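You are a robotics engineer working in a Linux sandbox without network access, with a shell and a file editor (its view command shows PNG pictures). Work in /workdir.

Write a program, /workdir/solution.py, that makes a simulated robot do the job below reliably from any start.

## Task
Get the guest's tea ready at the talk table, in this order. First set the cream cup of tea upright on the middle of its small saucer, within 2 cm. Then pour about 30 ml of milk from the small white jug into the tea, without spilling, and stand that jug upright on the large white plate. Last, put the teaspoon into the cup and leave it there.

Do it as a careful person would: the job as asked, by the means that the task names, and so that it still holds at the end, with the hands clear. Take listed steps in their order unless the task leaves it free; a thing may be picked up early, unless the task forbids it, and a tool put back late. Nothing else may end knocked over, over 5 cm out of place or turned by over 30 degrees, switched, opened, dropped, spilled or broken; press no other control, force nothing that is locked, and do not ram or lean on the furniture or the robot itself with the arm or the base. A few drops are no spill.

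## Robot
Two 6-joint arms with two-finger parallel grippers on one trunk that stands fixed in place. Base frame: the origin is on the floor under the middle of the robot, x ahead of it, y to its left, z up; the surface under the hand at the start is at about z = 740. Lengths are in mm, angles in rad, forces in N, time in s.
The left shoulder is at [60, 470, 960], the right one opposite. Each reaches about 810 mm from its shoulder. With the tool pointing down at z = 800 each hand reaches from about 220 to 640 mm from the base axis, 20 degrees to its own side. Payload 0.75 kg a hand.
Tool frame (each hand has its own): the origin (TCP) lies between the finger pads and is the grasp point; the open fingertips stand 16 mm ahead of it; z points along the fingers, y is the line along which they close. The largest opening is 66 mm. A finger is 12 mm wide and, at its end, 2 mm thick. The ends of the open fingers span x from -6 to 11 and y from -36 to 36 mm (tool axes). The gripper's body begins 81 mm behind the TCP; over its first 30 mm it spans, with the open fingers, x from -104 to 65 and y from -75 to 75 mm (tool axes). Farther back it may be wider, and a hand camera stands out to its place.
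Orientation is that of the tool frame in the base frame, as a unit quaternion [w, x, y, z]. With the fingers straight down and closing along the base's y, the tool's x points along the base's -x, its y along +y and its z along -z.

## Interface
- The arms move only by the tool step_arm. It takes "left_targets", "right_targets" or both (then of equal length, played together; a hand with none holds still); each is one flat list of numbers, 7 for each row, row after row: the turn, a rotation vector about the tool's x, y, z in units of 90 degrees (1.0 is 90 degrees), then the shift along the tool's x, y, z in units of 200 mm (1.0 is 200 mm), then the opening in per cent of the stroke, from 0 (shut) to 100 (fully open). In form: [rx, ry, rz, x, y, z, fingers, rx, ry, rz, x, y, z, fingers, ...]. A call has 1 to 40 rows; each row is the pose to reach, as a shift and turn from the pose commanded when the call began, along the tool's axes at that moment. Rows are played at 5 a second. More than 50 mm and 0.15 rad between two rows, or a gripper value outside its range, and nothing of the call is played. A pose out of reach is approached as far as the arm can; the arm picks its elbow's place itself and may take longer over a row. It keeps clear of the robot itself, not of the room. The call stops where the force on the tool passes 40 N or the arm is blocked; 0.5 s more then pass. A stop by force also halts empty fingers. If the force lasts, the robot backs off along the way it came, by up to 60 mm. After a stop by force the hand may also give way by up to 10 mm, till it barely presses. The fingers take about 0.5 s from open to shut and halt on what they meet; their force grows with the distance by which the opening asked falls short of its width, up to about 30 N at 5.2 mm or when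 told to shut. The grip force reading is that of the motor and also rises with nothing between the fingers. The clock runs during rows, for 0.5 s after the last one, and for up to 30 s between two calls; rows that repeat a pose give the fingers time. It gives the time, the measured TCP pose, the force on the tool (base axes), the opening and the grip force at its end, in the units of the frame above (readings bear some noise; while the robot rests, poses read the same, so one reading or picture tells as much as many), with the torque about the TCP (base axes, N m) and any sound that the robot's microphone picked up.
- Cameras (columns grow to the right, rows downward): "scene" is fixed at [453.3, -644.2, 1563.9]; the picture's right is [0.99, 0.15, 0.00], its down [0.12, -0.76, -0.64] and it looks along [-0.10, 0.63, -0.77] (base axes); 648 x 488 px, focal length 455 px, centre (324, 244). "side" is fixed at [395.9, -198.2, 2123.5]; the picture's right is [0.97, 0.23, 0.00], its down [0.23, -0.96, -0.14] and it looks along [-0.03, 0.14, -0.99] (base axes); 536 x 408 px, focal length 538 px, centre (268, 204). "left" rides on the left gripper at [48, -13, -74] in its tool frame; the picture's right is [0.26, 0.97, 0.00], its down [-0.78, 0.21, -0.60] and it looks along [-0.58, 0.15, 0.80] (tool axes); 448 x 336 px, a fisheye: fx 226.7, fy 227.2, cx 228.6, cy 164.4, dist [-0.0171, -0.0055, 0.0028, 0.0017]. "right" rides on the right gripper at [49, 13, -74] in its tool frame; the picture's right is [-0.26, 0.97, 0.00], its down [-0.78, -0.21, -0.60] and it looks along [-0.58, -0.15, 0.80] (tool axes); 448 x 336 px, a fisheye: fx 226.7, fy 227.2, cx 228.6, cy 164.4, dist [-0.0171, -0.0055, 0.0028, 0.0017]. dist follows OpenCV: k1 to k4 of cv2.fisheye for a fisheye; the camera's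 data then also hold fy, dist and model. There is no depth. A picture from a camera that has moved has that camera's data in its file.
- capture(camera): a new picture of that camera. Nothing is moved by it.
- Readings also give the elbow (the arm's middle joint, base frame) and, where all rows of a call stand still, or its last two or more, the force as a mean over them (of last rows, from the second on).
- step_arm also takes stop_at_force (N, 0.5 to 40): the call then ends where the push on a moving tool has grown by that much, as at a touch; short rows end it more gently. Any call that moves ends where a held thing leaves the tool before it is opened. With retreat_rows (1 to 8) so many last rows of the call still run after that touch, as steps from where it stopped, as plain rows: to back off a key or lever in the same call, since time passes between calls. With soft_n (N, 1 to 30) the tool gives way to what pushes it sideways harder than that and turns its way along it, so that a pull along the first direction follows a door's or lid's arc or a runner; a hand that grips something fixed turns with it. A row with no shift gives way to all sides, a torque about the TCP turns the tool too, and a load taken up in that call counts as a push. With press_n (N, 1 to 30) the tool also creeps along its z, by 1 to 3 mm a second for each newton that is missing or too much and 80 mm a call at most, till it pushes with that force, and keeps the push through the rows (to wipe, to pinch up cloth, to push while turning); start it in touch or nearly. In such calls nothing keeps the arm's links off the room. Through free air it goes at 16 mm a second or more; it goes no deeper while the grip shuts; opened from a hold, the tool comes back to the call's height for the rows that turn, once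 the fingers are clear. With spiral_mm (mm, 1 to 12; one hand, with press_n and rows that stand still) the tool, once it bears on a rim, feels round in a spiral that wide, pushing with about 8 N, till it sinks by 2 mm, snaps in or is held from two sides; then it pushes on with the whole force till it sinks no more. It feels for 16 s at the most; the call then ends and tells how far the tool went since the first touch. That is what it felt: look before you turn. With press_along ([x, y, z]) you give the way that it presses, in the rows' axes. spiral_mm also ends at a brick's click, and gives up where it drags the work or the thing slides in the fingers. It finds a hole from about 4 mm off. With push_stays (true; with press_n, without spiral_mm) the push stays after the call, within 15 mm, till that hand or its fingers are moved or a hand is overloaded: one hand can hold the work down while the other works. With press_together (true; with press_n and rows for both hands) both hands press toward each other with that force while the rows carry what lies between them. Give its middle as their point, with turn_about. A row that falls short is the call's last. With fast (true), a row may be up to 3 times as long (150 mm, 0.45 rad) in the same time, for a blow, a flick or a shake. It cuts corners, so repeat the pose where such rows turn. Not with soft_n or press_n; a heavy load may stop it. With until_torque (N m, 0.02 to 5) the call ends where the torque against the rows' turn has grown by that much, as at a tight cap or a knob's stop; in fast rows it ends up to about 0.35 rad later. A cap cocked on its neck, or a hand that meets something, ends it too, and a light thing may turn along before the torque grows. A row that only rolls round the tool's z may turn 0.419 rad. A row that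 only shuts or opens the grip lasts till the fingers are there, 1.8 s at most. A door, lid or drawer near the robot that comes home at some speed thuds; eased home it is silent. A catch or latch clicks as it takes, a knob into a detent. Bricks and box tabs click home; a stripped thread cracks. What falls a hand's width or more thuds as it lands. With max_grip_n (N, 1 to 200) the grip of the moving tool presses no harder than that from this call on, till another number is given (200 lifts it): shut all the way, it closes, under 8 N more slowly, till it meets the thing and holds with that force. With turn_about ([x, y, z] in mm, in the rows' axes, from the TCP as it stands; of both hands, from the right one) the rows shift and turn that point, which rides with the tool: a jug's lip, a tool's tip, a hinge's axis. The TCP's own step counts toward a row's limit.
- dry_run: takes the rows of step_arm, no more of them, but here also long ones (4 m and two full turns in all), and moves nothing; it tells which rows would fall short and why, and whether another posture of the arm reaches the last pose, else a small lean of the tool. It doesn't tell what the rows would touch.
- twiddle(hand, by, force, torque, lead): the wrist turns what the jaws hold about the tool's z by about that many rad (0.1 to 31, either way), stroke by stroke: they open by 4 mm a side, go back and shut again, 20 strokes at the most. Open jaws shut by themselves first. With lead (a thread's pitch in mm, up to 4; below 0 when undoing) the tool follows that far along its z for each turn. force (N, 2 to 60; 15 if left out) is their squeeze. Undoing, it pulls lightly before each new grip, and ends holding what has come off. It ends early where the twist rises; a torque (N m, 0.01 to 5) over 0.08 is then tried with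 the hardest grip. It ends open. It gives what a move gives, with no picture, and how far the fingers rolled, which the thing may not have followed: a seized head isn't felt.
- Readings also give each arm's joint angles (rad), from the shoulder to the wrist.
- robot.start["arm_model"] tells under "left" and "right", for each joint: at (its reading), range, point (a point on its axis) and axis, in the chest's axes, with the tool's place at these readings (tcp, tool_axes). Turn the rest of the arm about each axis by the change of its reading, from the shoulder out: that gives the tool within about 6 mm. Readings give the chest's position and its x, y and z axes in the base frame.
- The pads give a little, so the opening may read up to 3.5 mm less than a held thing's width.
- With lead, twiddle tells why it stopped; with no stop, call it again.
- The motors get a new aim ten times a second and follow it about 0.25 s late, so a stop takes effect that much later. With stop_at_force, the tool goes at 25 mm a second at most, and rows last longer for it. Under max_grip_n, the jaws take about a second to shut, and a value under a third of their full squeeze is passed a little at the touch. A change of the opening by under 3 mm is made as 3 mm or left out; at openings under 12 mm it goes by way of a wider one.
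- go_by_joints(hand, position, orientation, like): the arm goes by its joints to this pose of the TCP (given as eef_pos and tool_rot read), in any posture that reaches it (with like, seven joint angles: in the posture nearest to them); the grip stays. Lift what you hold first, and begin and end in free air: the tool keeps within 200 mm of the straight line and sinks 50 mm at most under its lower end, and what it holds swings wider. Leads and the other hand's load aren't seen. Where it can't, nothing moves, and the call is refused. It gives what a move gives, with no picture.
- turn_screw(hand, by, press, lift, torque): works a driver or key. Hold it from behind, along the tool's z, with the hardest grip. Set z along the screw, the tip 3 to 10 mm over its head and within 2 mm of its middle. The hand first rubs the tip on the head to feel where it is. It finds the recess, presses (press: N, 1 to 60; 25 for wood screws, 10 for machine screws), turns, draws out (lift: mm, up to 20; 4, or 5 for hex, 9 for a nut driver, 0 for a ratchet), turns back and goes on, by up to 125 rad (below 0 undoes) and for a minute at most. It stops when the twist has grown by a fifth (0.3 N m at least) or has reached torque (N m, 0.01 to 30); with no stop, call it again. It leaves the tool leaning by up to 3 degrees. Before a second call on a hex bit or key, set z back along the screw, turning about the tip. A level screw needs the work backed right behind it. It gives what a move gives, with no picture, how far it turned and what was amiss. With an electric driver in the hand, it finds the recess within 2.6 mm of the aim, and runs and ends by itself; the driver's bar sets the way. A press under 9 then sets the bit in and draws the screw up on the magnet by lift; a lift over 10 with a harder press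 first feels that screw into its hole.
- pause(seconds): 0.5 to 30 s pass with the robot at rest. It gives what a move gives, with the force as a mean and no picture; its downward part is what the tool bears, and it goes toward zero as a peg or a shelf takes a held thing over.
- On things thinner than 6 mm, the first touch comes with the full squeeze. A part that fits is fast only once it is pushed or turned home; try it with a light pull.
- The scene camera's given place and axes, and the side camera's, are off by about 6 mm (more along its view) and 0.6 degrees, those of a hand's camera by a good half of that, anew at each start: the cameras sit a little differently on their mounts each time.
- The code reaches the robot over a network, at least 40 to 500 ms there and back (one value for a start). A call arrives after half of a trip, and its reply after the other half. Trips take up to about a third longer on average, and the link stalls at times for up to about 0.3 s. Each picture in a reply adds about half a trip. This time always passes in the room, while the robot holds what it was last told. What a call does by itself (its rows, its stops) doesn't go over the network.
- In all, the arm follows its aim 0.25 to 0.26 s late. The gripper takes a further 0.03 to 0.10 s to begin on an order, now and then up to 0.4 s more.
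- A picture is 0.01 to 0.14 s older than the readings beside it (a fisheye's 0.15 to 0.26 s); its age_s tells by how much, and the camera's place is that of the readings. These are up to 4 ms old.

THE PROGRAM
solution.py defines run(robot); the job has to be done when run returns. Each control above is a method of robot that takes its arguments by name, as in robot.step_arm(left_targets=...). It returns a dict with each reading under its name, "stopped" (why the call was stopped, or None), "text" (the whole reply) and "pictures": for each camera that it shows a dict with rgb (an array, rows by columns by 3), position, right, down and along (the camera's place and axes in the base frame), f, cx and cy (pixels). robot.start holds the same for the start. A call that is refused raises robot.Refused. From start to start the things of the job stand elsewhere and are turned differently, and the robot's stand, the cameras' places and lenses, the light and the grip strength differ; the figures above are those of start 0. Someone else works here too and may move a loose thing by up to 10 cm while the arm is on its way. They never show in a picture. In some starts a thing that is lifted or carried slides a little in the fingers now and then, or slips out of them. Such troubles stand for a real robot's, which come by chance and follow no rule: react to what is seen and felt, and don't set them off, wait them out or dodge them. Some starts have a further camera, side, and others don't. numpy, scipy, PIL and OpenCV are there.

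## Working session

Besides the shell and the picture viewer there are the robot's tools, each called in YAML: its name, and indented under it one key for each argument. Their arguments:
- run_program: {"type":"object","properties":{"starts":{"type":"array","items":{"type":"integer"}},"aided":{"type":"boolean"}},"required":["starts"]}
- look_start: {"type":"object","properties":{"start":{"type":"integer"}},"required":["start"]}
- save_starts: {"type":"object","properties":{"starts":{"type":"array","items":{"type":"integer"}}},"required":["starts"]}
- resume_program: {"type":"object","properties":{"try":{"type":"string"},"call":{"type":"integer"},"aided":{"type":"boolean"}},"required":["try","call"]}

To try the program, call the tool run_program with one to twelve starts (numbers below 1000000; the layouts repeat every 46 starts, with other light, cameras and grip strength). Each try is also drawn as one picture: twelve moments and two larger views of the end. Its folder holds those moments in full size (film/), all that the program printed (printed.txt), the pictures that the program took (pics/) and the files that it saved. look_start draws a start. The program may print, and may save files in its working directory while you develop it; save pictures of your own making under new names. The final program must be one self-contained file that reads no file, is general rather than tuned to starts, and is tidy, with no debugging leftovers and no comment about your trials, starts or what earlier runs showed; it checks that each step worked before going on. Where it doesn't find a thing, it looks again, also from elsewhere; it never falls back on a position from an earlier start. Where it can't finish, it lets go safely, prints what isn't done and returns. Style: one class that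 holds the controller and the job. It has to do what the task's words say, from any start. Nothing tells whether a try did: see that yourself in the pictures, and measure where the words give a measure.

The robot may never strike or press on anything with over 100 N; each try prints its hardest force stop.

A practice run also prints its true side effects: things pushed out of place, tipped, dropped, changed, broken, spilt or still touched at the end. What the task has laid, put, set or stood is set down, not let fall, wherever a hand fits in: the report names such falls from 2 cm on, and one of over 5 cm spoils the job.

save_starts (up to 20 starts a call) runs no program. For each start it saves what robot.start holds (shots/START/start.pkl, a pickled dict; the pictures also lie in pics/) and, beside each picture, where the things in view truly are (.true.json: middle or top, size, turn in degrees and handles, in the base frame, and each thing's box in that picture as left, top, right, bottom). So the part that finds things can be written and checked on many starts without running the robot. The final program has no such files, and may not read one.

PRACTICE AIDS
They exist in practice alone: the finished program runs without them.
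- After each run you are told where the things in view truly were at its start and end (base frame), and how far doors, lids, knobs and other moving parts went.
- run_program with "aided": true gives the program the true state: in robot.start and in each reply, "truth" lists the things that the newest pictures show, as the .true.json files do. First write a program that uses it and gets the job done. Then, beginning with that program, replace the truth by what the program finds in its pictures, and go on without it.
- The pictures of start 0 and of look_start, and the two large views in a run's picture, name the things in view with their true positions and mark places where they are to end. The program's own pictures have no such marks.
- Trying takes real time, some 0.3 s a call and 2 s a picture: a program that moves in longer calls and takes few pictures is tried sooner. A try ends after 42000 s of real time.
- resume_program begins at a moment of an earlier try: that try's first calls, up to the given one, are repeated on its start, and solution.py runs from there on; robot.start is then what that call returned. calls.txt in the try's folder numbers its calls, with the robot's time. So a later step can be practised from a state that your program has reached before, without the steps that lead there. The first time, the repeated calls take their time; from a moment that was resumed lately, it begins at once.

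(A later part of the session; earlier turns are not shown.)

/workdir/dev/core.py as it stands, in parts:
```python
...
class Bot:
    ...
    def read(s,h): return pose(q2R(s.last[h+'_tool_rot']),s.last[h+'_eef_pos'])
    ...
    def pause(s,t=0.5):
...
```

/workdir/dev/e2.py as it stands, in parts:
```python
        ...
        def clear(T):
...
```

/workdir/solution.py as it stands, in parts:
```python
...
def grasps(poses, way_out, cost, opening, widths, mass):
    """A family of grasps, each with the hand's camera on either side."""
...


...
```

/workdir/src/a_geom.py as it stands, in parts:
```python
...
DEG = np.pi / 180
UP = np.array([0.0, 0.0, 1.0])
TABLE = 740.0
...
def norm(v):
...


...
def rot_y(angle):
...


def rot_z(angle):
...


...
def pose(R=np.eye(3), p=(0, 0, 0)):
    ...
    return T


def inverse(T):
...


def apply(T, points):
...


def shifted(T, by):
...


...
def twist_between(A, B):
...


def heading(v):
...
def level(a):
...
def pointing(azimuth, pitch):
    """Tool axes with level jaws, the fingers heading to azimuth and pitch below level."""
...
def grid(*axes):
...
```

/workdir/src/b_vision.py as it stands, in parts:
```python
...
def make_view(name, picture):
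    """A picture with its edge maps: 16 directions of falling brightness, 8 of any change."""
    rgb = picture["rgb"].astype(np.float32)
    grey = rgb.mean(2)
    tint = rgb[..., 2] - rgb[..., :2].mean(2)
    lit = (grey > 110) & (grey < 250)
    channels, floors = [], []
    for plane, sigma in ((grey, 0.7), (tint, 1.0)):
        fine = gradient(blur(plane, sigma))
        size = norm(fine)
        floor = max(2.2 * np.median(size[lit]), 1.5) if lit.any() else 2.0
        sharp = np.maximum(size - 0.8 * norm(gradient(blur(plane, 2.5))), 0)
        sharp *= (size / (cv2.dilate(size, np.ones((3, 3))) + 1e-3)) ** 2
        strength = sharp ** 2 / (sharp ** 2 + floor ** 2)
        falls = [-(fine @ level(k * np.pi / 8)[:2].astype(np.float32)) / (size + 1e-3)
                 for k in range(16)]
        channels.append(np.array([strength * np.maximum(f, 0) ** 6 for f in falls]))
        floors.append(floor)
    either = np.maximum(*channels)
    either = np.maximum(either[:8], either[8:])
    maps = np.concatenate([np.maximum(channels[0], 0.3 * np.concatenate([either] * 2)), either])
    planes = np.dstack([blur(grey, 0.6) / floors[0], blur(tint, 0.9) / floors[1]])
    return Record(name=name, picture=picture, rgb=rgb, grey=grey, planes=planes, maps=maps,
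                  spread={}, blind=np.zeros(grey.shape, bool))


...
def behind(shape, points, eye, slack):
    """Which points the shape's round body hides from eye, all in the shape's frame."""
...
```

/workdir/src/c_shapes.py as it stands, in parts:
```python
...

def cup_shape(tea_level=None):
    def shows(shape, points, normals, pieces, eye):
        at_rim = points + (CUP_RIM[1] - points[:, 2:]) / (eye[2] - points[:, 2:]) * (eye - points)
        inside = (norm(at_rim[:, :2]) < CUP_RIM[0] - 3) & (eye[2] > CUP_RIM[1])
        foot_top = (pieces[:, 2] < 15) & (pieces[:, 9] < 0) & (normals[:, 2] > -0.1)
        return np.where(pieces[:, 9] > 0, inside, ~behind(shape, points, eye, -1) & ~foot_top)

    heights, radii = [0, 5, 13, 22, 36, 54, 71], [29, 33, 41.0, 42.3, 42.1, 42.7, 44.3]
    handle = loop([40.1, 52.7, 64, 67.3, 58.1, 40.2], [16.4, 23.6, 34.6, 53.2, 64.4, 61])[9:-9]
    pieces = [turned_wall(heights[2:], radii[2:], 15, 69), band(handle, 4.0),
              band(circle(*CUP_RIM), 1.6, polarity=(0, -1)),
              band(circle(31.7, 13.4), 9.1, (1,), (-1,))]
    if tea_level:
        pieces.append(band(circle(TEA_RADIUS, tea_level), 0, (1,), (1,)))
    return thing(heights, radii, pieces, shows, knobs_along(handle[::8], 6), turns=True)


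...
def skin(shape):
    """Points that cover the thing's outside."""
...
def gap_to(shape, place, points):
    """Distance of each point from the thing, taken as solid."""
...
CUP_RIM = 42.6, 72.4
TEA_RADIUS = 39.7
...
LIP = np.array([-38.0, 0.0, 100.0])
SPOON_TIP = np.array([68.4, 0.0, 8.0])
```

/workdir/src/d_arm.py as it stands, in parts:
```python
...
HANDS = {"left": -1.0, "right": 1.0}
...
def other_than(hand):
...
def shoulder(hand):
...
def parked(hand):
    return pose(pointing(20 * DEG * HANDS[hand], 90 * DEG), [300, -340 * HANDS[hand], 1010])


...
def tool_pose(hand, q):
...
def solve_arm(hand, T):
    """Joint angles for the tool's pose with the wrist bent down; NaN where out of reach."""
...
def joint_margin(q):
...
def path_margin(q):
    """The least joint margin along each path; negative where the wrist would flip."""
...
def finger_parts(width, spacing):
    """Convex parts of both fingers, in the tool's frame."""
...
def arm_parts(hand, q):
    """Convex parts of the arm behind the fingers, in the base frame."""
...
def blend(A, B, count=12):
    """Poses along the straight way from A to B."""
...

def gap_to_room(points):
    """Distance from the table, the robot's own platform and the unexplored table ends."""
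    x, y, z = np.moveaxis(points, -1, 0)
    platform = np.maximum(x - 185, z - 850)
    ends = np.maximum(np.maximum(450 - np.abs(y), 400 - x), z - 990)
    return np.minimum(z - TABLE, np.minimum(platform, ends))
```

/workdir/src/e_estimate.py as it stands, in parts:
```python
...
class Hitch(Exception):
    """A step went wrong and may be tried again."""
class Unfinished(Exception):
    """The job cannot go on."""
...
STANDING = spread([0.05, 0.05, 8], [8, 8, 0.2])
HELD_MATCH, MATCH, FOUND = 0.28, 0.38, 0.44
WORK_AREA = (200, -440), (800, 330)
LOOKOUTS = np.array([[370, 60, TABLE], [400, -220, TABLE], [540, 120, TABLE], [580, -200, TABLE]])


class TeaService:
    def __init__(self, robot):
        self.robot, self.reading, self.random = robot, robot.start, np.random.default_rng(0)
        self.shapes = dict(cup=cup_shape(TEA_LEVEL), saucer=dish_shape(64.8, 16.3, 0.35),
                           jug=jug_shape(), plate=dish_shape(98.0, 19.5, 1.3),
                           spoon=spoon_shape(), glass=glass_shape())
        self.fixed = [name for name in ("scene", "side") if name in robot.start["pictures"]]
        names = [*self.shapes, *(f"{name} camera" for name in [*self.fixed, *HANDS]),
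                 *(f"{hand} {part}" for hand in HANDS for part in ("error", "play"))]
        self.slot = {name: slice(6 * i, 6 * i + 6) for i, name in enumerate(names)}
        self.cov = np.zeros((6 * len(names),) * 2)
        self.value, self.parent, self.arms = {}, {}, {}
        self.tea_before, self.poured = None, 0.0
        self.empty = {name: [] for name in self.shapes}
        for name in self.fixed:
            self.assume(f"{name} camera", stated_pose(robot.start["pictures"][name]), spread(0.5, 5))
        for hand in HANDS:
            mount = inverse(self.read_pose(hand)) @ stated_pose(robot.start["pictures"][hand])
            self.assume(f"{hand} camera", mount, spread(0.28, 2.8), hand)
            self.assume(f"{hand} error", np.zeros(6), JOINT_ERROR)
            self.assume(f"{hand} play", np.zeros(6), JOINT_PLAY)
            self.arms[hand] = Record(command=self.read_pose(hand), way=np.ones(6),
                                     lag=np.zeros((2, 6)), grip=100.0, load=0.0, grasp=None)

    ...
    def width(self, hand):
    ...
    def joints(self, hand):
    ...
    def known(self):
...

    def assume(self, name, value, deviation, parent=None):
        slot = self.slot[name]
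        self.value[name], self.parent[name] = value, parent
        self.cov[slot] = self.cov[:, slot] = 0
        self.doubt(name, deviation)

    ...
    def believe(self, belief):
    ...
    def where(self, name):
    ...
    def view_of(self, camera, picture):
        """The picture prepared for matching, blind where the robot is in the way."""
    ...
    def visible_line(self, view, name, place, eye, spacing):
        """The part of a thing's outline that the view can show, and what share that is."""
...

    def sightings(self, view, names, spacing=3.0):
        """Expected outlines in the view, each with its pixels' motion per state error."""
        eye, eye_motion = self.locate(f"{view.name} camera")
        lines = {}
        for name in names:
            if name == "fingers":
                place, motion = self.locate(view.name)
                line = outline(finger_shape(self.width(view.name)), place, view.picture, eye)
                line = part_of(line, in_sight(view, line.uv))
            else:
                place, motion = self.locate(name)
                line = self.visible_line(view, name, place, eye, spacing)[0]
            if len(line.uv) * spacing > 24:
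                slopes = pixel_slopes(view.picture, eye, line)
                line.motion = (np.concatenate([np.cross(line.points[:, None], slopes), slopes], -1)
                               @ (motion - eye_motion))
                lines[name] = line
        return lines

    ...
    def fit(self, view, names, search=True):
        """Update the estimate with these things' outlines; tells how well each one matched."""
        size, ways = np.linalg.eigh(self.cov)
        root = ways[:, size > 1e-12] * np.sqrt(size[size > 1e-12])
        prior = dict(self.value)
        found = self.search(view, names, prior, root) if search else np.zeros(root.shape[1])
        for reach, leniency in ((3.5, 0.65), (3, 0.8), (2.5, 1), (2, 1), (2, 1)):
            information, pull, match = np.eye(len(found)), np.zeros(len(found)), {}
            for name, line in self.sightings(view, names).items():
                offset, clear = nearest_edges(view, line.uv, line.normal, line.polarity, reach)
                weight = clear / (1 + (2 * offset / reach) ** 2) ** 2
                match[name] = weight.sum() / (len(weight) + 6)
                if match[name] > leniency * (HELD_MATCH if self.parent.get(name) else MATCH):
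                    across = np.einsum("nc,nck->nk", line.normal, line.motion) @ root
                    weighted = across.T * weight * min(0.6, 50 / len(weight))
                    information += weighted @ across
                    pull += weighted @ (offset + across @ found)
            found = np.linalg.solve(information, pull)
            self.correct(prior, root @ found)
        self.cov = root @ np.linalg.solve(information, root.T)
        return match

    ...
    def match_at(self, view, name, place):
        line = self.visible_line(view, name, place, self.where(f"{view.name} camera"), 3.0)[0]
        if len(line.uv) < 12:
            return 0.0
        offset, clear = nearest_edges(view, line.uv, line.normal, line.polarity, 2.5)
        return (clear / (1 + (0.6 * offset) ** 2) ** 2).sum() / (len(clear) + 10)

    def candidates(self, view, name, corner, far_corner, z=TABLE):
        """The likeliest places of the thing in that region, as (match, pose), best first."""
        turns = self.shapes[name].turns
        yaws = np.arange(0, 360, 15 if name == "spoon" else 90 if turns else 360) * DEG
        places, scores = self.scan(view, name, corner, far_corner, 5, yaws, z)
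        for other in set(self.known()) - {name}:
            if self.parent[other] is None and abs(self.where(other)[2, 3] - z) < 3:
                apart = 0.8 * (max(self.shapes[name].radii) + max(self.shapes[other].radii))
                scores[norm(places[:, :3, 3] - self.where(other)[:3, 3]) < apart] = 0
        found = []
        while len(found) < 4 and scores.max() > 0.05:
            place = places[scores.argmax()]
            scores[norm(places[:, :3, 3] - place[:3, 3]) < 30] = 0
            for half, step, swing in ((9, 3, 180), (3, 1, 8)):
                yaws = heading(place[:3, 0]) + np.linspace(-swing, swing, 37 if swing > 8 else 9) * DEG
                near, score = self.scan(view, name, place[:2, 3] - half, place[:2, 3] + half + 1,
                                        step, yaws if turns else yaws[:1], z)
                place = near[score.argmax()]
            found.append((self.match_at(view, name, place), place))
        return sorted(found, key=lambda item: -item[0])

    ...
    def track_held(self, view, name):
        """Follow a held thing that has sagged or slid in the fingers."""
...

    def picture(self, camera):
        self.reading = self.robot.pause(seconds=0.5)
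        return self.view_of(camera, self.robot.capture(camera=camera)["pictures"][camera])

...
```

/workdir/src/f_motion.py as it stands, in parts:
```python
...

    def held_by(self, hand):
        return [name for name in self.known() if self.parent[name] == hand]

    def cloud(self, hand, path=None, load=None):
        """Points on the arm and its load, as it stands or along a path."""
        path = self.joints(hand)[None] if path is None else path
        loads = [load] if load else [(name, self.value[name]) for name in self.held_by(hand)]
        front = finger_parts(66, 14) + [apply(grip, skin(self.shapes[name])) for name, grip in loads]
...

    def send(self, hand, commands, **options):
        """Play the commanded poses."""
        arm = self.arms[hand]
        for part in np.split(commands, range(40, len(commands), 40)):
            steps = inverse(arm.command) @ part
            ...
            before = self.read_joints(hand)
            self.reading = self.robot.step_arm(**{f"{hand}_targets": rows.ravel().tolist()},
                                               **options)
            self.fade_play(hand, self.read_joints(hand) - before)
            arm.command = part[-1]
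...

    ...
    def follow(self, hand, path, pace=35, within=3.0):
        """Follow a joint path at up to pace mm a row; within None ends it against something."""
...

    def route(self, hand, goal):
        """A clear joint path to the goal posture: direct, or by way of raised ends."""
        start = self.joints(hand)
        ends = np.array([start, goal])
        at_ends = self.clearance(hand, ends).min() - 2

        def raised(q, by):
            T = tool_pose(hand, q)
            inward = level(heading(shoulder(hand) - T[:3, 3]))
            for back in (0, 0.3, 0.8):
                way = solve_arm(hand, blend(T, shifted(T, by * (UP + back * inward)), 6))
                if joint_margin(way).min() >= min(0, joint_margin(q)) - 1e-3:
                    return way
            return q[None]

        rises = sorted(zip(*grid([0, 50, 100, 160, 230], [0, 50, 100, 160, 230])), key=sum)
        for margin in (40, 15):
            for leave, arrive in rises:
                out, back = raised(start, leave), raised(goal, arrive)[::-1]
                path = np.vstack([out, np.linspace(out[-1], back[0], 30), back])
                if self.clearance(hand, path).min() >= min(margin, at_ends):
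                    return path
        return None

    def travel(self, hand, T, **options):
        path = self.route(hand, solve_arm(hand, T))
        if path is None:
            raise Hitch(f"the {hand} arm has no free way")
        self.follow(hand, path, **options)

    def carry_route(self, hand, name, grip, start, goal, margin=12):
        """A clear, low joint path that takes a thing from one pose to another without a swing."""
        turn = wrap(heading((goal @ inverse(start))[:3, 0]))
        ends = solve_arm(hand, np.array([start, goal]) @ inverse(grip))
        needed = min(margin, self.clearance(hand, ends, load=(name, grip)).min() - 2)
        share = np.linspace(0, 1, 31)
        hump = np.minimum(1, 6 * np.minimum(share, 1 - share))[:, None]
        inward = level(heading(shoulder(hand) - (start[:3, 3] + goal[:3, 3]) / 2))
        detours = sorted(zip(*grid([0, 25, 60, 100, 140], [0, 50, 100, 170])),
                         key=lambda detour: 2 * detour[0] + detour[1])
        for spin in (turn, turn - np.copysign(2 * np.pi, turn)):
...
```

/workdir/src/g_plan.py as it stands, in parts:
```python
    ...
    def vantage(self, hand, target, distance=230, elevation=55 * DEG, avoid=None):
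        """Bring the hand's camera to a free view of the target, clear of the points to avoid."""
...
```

View /workdir/dev/v.png

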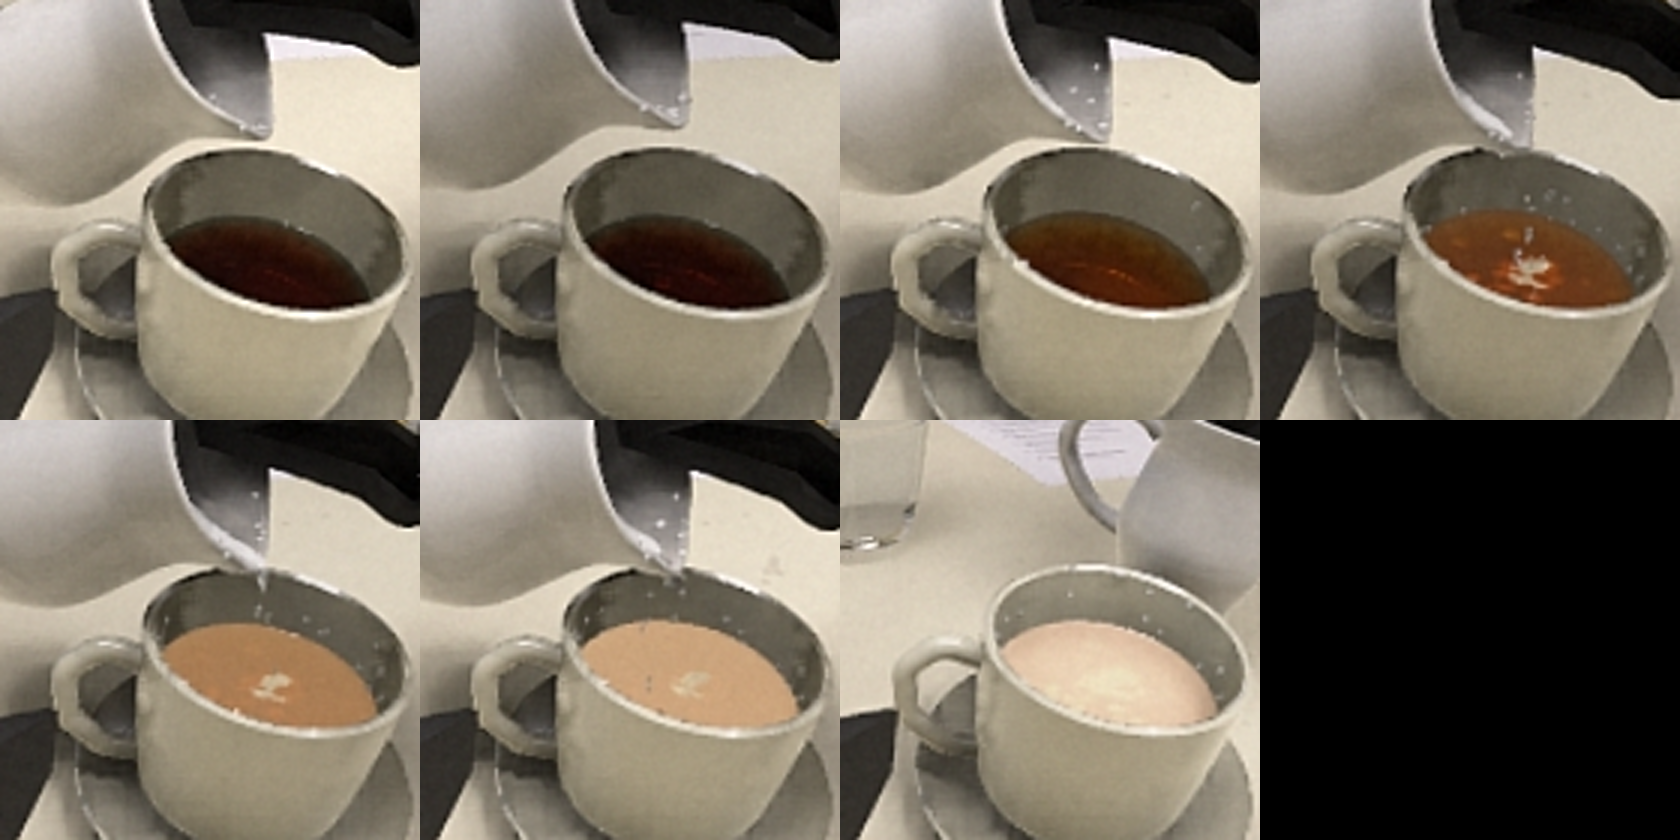

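```bash
cd /workdir && mkdir -p old && cp -r src old/src_013
cat > src/d_grips.py <<'E'


# ---------------------------------------------------------------- grasps and goals
# Grasps are tool poses in a thing's frame; all are entered and left from straight above.
# A goal is a table of a carried thing's poses, options by steps, set at another thing's place.

PAD = np.array([3.0, 0.0, 17.0])
LIFT, HOVER = 30.0, 65.0
DRY_TILT = 36 * DEG
POUR_TILTS = np.arange(0, 73, 6) * DEG


def lifted(T, heights):
    return shifted(T, np.multiply.outer(heights, UP))


def pinches(turns, tips, costs, **hold):
    """Grasps with the fingertips at tips, each with the hand's camera on either side."""
    turns = np.concatenate([turns, turns @ rot_z(np.pi)])
    return Record(poses=pose(turns, np.vstack([tips, tips]) - turns @ PAD),
                  costs=np.tile(costs, 2), **hold)


def wall_pinches(radius, rim, sectors, leans, **hold):
    """One finger inside the vessel and one outside; the more they lean, the less deep."""
    around, lean = grid(np.r_[sectors, -sectors] * DEG, np.unique(np.r_[leans, -leans]) * DEG)
    depth = np.interp(np.abs(lean), [25 * DEG, 45 * DEG], [20, 14])[:, None]
    tips = (radius * level(around) + (rim - depth) * UP
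            + level(around + np.pi / 2) * depth * np.tan(lean)[:, None] / 2)
    return pinches(pointing(around + np.pi / 2, np.pi / 2 - lean), tips,
                   0.5 * (np.abs(lean) - 15 * DEG) ** 2, widths=(2.0, 10.0), **hold)


def stem_pinches():
    """Across the spoon's handle, with the fingertips just clear of the table."""
    lean = np.arange(-40, 41, 10) * DEG
    tips = np.c_[-28 + 0 * lean, 0 * lean, 0.8 + 5 * np.abs(np.sin(lean))]
    return pinches(pointing(0 * lean, np.pi / 2 - lean), tips, 0.5 * lean ** 2,
                   widths=(1.5, 9.5), opening=26, mass=0.02)


def all_round(steps):
    return pose(rot_z(np.arange(24) * 15 * DEG))[:, None] @ steps


def standing_on(dish, hover, seat):
    return Record(on=dish, steps=all_round(lifted(pose(), [hover, seat])), touching=[dish])


def pouring():
    """The jug from upright beside the cup through POUR_TILTS, its lip coming in over the rim."""
    tilts, out, up = np.array([[0, 12, 24, 36, 48, 60, 72], [86, 62, 38, 20, 13, 12, 12],
                               [50, 52, 52, 46, 36, 24, 15]])
    lip = PchipInterpolator(tilts * DEG, np.c_[out, 0 * out, CUP_RIM[1] + up])(POUR_TILTS)
    steps = pose(rot_y(-POUR_TILTS), lip - rot_y(-POUR_TILTS) @ LIP)
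    belly, share = apply(steps, [0, 0, 32]), np.clip(2 - POUR_TILTS / DRY_TILT * 2, 0, 1)
    swung = [shifted(steps, apply(pose(rot_z(swing * share)), belly[:, None])[:, 0] - belly)
             for swing in np.array([0, -45, 45, -90, 90]) * DEG]
    return Record(on="cup", steps=np.concatenate([all_round(steps) for steps in swung]), touching=[])


def dipping():
    """The spoon above the cup, and with its tip just off the bottom."""
    tips = np.array([[16, 0, CUP_RIM[1] + 18], [16, 0, 10]])
    steps = [all_round(pose(R, tips - R @ SPOON_TIP)) for R in rot_y(np.array([58, 66, 74]) * DEG)]
    return Record(on="cup", steps=np.concatenate(steps), touching=["cup", "saucer"])


def reach_of(hand, steps, grasps):
    """Least joint margin along the steps, for each grasp and each option."""
    return path_margin(solve_arm(hand, steps @ grasps[:, None, None]))


def pour_tilt(jug):
    return np.arctan2(jug[2, 0], jug[2, 2])


GRASPS = dict(cup=wall_pinches(41.5, CUP_RIM[1], np.arange(40, 180, 10), np.r_[10:41:10, 45],
                               opening=30, mass=0.35),
              jug=wall_pinches(28.5, LIP[2], np.arange(40, 111, 10), np.arange(0, 41, 10),
                               opening=22, mass=0.37),
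              spoon=stem_pinches())
SEATS = dict(cup=standing_on("saucer", 31, 5.0), jug=standing_on("plate", 35, 5.5))
POURING, DIPPING = pouring(), dipping()
E
python3 - <<'E'
import re
p='/workdir/src/d_arm.py'; s=open(p).read()
s=s.replace('''    return pose(pointing(20 * DEG * HANDS[hand], 90 * DEG), [300, -340 * HANDS[hand], 1010])''','''    """Out of the other arm's way and of the fixed cameras' view of the table."""
    return pose(pointing(-20 * DEG * HANDS[hand], 90 * DEG), [255, -560 * HANDS[hand], 1030])''')
s=s.replace('''def gap_to_room(points):''','''def rising(hand, q, by):
    """The joint path straight up, or up and toward the shoulder where the arm is too short."""
    T = tool_pose(hand, q)
    inward = level(heading(shoulder(hand) - T[:3, 3]))
    for back in (0, 0.3, 0.8):
        path = solve_arm(hand, blend(T, shifted(T, by * (UP + back * inward)), 6))
        if joint_margin(path).min() >= min(0, joint_margin(q)) - 0.05:
            return path
    return q[None]


def gap_to_room(points):''')
s=s.replace('the unexplored table ends','whatever stands at the ends')
open(p,'w').write(s)
p='/workdir/src/c_shapes.py'; s=open(p).read()
s=s.replace('''def cup_shape(tea_level=None):
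    def shows(shape, points, normals, pieces, eye):
        at_rim = points + (CUP_RIM[1] - points[:, 2:]) / (eye[2] - points[:, 2:]) * (eye - points)
        inside = (norm(at_rim[:, :2]) < CUP_RIM[0] - 3) & (eye[2] > CUP_RIM[1])
        foot_top = (pieces[:, 2] < 15) & (pieces[:, 9] < 0) & (normals[:, 2] > -0.1)
        return np.where(pieces[:, 9] > 0, inside, ~behind(shape, points, eye, -1) & ~foot_top)
''','''def through_mouth(points, eye, slack):
    """Which points inside the cup the eye sees over its rim."""
    at_rim = points + (CUP_RIM[1] - points[:, 2:]) / (eye[2] - points[:, 2:]) * (eye - points)
    return (norm(at_rim[:, :2]) < CUP_RIM[0] - slack) & (eye[2] > CUP_RIM[1])


def cup_shape(tea_level=None):
    def shows(shape, points, normals, pieces, eye):
        foot_top = (pieces[:, 2] < 15) & (pieces[:, 9] < 0) & (normals[:, 2] > -0.1)
        return np.where(pieces[:, 9] > 0, through_mouth(points, eye, 3),
                        ~behind(shape, points, eye, -1) & ~foot_top)
''')
open(p,'w').write(s)
p='/workdir/src/e_estimate.py'; s=open(p).read()
s=s.replace('''HELD_MATCH, MATCH, FOUND = 0.28, 0.38, 0.44
''','''HELD_MATCH, MATCH, FOUND, SURE = 0.28, 0.38, 0.44, 0.65
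SHOWN, NEAR = 0.3, 14.0
MILK, ML_PER_MM, ML_PER_RAD = 30.0, np.pi * TEA_RADIUS ** 2 / 1000, 6.0 / DEG
''')
s=s.replace('''LOOKOUTS = np.array([[370, 60, TABLE], [400, -220, TABLE], [540, 120, TABLE], [580, -200, TABLE]])''','''LOOKOUTS = np.array([[370, 60, TABLE], [400, -220, TABLE], [540, 120, TABLE], [580, -200, TABLE]])
FREE_SPOTS = np.stack(grid(np.arange(340, 581, 40), np.arange(-140, 141, 40), [TABLE]), 1)''')
s=s.replace('''        self.value, self.parent, self.arms = {}, {}, {}
''','''        self.value, self.parent, self.arms, self.views = {}, {}, {}, {}
''')
s=s.replace('''grip=100.0, load=0.0, grasp=None)''','''grip=100.0, load=0.0)''')
s=s.replace('''    def assume(self, name, value''','''    def held_by(self, hand):
        return [name for name in self.known() if self.parent[name] == hand]

    def holder(self, name):
        return self.parent.get(name)

    def assume(self, name, value''')
s=s.replace('HELD_MATCH if self.parent.get(name) else','HELD_MATCH if self.holder(name) else')
s=s.replace('''    def sightings(self, view''','''    def shown(self, view, name, place):
        return self.visible_line(view, name, place, self.where(f"{view.name} camera"), 3.0)[1]

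    def sightings(self, view''')
s=s.replace('''        line = self.visible_line(view, name, place, self.where(f"{view.name} camera"), 3.0)[0]
        if len(line.uv) < 12:''','''        line, share = self.visible_line(view, name, place, self.where(f"{view.name} camera"), 3.0)
        if len(line.uv) < 12 or share < SHOWN:''')
s=s.replace('def candidates(self, view, name, corner, far_corner, z=TABLE):','def candidates(self, view, name, corner, far_corner, z):')
s=s[:s.index('    def picture(self, camera):')]+'''    def wait(self, seconds):
        self.reading = self.robot.pause(seconds=seconds)
        self.views.clear()

    def look(self, camera, after=0.5):
        """Update the estimate with a picture, unless nothing has moved since that camera's last."""
        if camera not in self.views:
            self.reading = self.robot.pause(seconds=after)
            view = self.view_of(camera, self.robot.capture(camera=camera)["pictures"][camera])
            for name in self.held_by(camera):
                self.track_held(view, name)
            view.match = self.fit(view, self.known())
            self.views[camera] = view
        return self.views[camera]
'''
open(p,'w').write(s)
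E
cat > src/e_find.py <<'E'

    # ------------------------------------------------------------ finding

    def moved(self, name, place):
        """How far the thing is from place, a rad of turn counting as 40 mm where it shows."""
        twist = twist_between(place, self.where(name))
        return norm(np.r_[twist[3:5], 40 * twist[2] * self.shapes[name].turns])

    def find_in(self, views, name, region, z=TABLE):
        """Search the region, and take a place that fits clearly better than the estimate."""
        def score(place, handicap):
            belief = self.belief()
            if place is not None:
                self.assume(name, place, STANDING)
            matches = [self.fit(view, [name]).get(name, 0.0) for view in views]
            result = 0.7 * max(matches) + 0.3 * sum(matches) - handicap, matches, self.belief()
            self.believe(belief)
            return result

        def handicap(place):
            far = name in self.value and norm((place - self.where(name))[:2, 3]) > NEAR
            return 0.03 + 0.1 * far + 0.1 * sum(norm(place[:2, 3] - spot) < 25
                                                for spot in self.empty[name])

        places = [place for view in views
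                  for match, place in self.candidates(view, name, *region, z) if match > 0.25]
        stayed = 0.0
        if name in self.value:
            stayed = score(None, 0)[0]
            places = [place for place in places if self.moved(name, place) > 4]
        results = [score(place, handicap(place)) for place in places]
        results = [result for result in results if result[0] > stayed and max(result[1]) > FOUND]
        if results:
            _, matches, belief = max(results, key=lambda result: result[0])
            self.believe(belief)
            for view, match in zip(views, matches):
                view.match[name] = match
        return bool(results)

    def confirm(self, name, *cameras):
        """Whether a camera shows the thing in its place. A new place takes a second camera."""
        for camera in cameras:
            view, place = self.look(camera), self.where(name)
            if self.shown(view, name, place) > SHOWN:
                if view.match.get(name, 0) < SURE:
                    self.find_in([view], name, (place[:2, 3] - 125, place[:2, 3] + 125), place[2, 3])
                if view.match.get(name, 0) > MATCH and self.moved(name, place) < NEAR:
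                    return True
        return False

    def forget(self, name):
        self.empty[name].append(self.value.pop(name)[:2, 3])

    def seek(self, name, *cameras):
        """Make sure of where a thing stands, if need be with a free hand's camera."""
        if name not in self.value:
            self.find_in([self.look(camera) for camera in self.fixed], name, WORK_AREA)
        elif self.confirm(name, *cameras, *self.fixed):
            return
        free = [hand for hand in HANDS if not self.held_by(hand)]
        for turn, lookout in enumerate([*LOOKOUTS, *LOOKOUTS]):
            place = self.where(name) if name in self.value else pose(p=lookout)
            hands = sorted(free, key=lambda hand: norm(place[:3, 3] - shoulder(hand)))
            elevation = (45, 65, 55)[turn % 3] * DEG
            hand = next((hand for hand in hands if self.vantage(hand, place[:3, 3], 280, elevation)),
                        None)
            if not hand:
                continue
            seen = name in self.value and self.confirm(name, hand)
            if not seen and name in self.value and self.moved(name, place) < NEAR:
                self.forget(name)
            if name not in self.value:
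                self.find_in([self.look(camera) for camera in (hand, *self.fixed)], name, WORK_AREA)
            self.park(hand)
            if seen:
                return
        raise Unfinished(f"the {name} was not found")

    def survey(self):
        """Find the things in the first pictures, then look again with the arms out of the way."""
        pictures = self.robot.start["pictures"]
        for hand in HANDS:
            self.fit(make_view(hand, pictures[hand]), ["fingers"])
        views = [self.view_of(camera, pictures[camera]) for camera in [*self.fixed, *HANDS]]
        for name in ("plate", "cup", "saucer", "jug"):
            self.find_in(views[:1], name, WORK_AREA)
        for view in views:
            self.fit(view, self.known())
        for name in ("glass", "spoon", "plate", "cup", "saucer", "jug"):
            self.find_in(views, name, WORK_AREA)
        for hand in HANDS:
            self.park(hand)
        for name in self.shapes:
            if self.look(self.fixed[0]).match.get(name, 0) < FOUND:
                self.find_in([self.look(camera) for camera in self.fixed], name, WORK_AREA)
        for name in self.shapes:
            if name not in self.value and name != "glass":
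                self.seek(name)
E
sed -i 's/spread={}, blind=np.zeros(grey.shape, bool))/spread={}, blind=np.zeros(grey.shape, bool), match={})/' src/b_vision.py
python3 - <<'E'
p='/workdir/src/f_motion.py'; s=open(p).read()
a=s.index('    def held_by'); b=s.index('    def send(')
s=s[:a]+'''    def cloud(self, hand, path):
        """Points on the arm, its fingers and its load at each posture."""
        front = finger_parts(self.width(hand), 14)
        front += [apply(self.value[name], skin(self.shapes[name])) for name in self.held_by(hand)]
        parts = arm_parts(hand, path) + [apply(tool_pose(hand, path), np.vstack(front))]
        return np.concatenate(parts, -2)

    def clearance(self, hand, path, width=None, touching=()):
        """Least gap around the arm and its load at each posture.

        The load, or else the fingers, may meet the things named in touching, and the table.
        """
        T, held = tool_pose(hand, path), self.held_by(hand)
        parts = [np.concatenate(arm_parts(hand, path), -2),
                 apply(T, np.vstack(finger_parts(width or self.width(hand), 14)))]
        parts += [apply(T @ self.value[name], skin(self.shapes[name])) for name in held]
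        gap = gap_to_room(np.concatenate(parts[:1] if touching else parts, -2)).min(-1)
        for name in set(self.known()) - set(held):
            points = np.concatenate(parts[:-1] if name in touching else parts, -2)
            place, wary = self.where(name), 12 if name == "glass" else 0
            near = norm(points - place[:3, 3]).min(-1) < 220
            gap[near] = np.minimum(gap[near],
                                   gap_to(self.shapes[name], place, points[near]).min(-1) - wary)
        return gap

'''+s[b:]
s=s.replace('''            self.reading = self.robot.step_arm(**{f"{hand}_targets": rows.ravel().tolist()},
                                               **options)
''','''            self.views.clear()
            try:
                self.reading = self.robot.step_arm(**{f"{hand}_targets": rows.ravel().tolist()})
            except self.robot.Refused as refusal:
                raise Hitch(f"the {hand} arm refused a move: {refusal}") from refusal
''').replace('def send(self, hand, commands, **options):','def send(self, hand, commands):')
a=s.index('    def route(')
s=s[:a]+'''    def route(self, hand, goal):
        """A joint path to the goal posture whose gap to everything widens away from both ends."""
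        other = cKDTree(self.cloud(other_than(hand), self.joints(other_than(hand))))
        best, least = None, np.inf
        for leave, arrive in sorted(zip(*grid(*[[0, 50, 100, 160, 230]] * 2)), key=sum):
            out, back = rising(hand, self.joints(hand), leave), rising(hand, goal, arrive)[::-1]
            path = np.vstack([out, np.linspace(out[-1], back[0], 30), back])
            apart = other.query(self.cloud(hand, path)[:, ::3], distance_upper_bound=100)[0]
            gap = np.minimum(self.clearance(hand, path), apart.min(1) - 30)
            run = np.r_[0, np.cumsum(norm(np.diff(tool_pose(hand, path)[:, :3, 3], axis=0)))]
            wanted = np.minimum(gap[0] + 0.4 * run, gap[-1] + 0.4 * (run[-1] - run)) - 3
            short = np.maximum(np.minimum(wanted, 40) - gap, 0).max()
            if short < least and gap.min() >= min(12, gap[0] - 2, gap[-1] - 2):
                best, least = path, short + 1e-3
            if least < 1:
                break
        return best

    def travel(self, hand, T, **options):
        path = self.route(hand, solve_arm(hand, T))
        if path is None:
            raise Hitch(f"the {hand} arm has no free way")
        self.follow(hand, path, **options)

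    def carry_route(self, name, goal):
        """A clear, low joint path that takes a held thing to the goal pose without a swing."""
        hand, start, grasp = self.holder(name), self.where(name), inverse(self.value[name])
        ends = solve_arm(hand, np.array([start, goal]) @ grasp)
        needed = min(12, self.clearance(hand, ends, 12).min() - 2)
        share = np.linspace(0, 1, 31)
        hump = np.minimum(1, 6 * np.minimum(share, 1 - share))[:, None]
        inward = level(heading(shoulder(hand) - (start[:3, 3] + goal[:3, 3]) / 2))
        detours = sorted(zip(*grid([0, 8, 20, 55, 95, 135], [0, 50, 100, 170])),
                         key=lambda detour: 3 * detour[0] + detour[1])
        turn = heading((goal @ inverse(start))[:3, 0])
        for spin in (turn, turn - np.copysign(2 * np.pi, turn)):
            direct = blend(start, pose(rot_z(-spin) @ goal[:3, :3], goal[:3, 3]), len(share))
            direct[:, :3, :3] = rot_z(spin * share) @ direct[:, :3, :3]
            for rise, pull in detours:
                by = rise * hump * UP + pull * np.sin(np.pi * share)[:, None] * inward
                path = solve_arm(hand, shifted(direct, by) @ grasp)
                if (joint_margin(path).min() >= min(0, joint_margin(ends).min()) - 0.02
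                        and np.abs(np.diff(path, axis=0)).max() < 0.5
                        and self.clearance(hand, path, 12).min() >= needed):
                    return path
        return None

    def set_grip(self, hand, width):
        arm = self.arms[hand]
        arm.grip = float(np.clip(width / 0.66, 0, 100))
        self.send(hand, np.array([arm.command] * 3))

    def withdraw(self, hand):
        """Draw the empty fingers up from whatever they are at, and open them."""
        if self.width(hand) < 55:
            self.follow(hand, rising(hand, self.joints(hand), 55), pace=9, within=10)
            self.set_grip(hand, 66)

    def park(self, hand):
        self.withdraw(hand)
        if norm(twist_between(self.where(hand), parked(hand))) > 60:
            self.travel(hand, parked(hand), within=25)
'''
open(p,'w').write(s)
E
```

```text
(no output)
```

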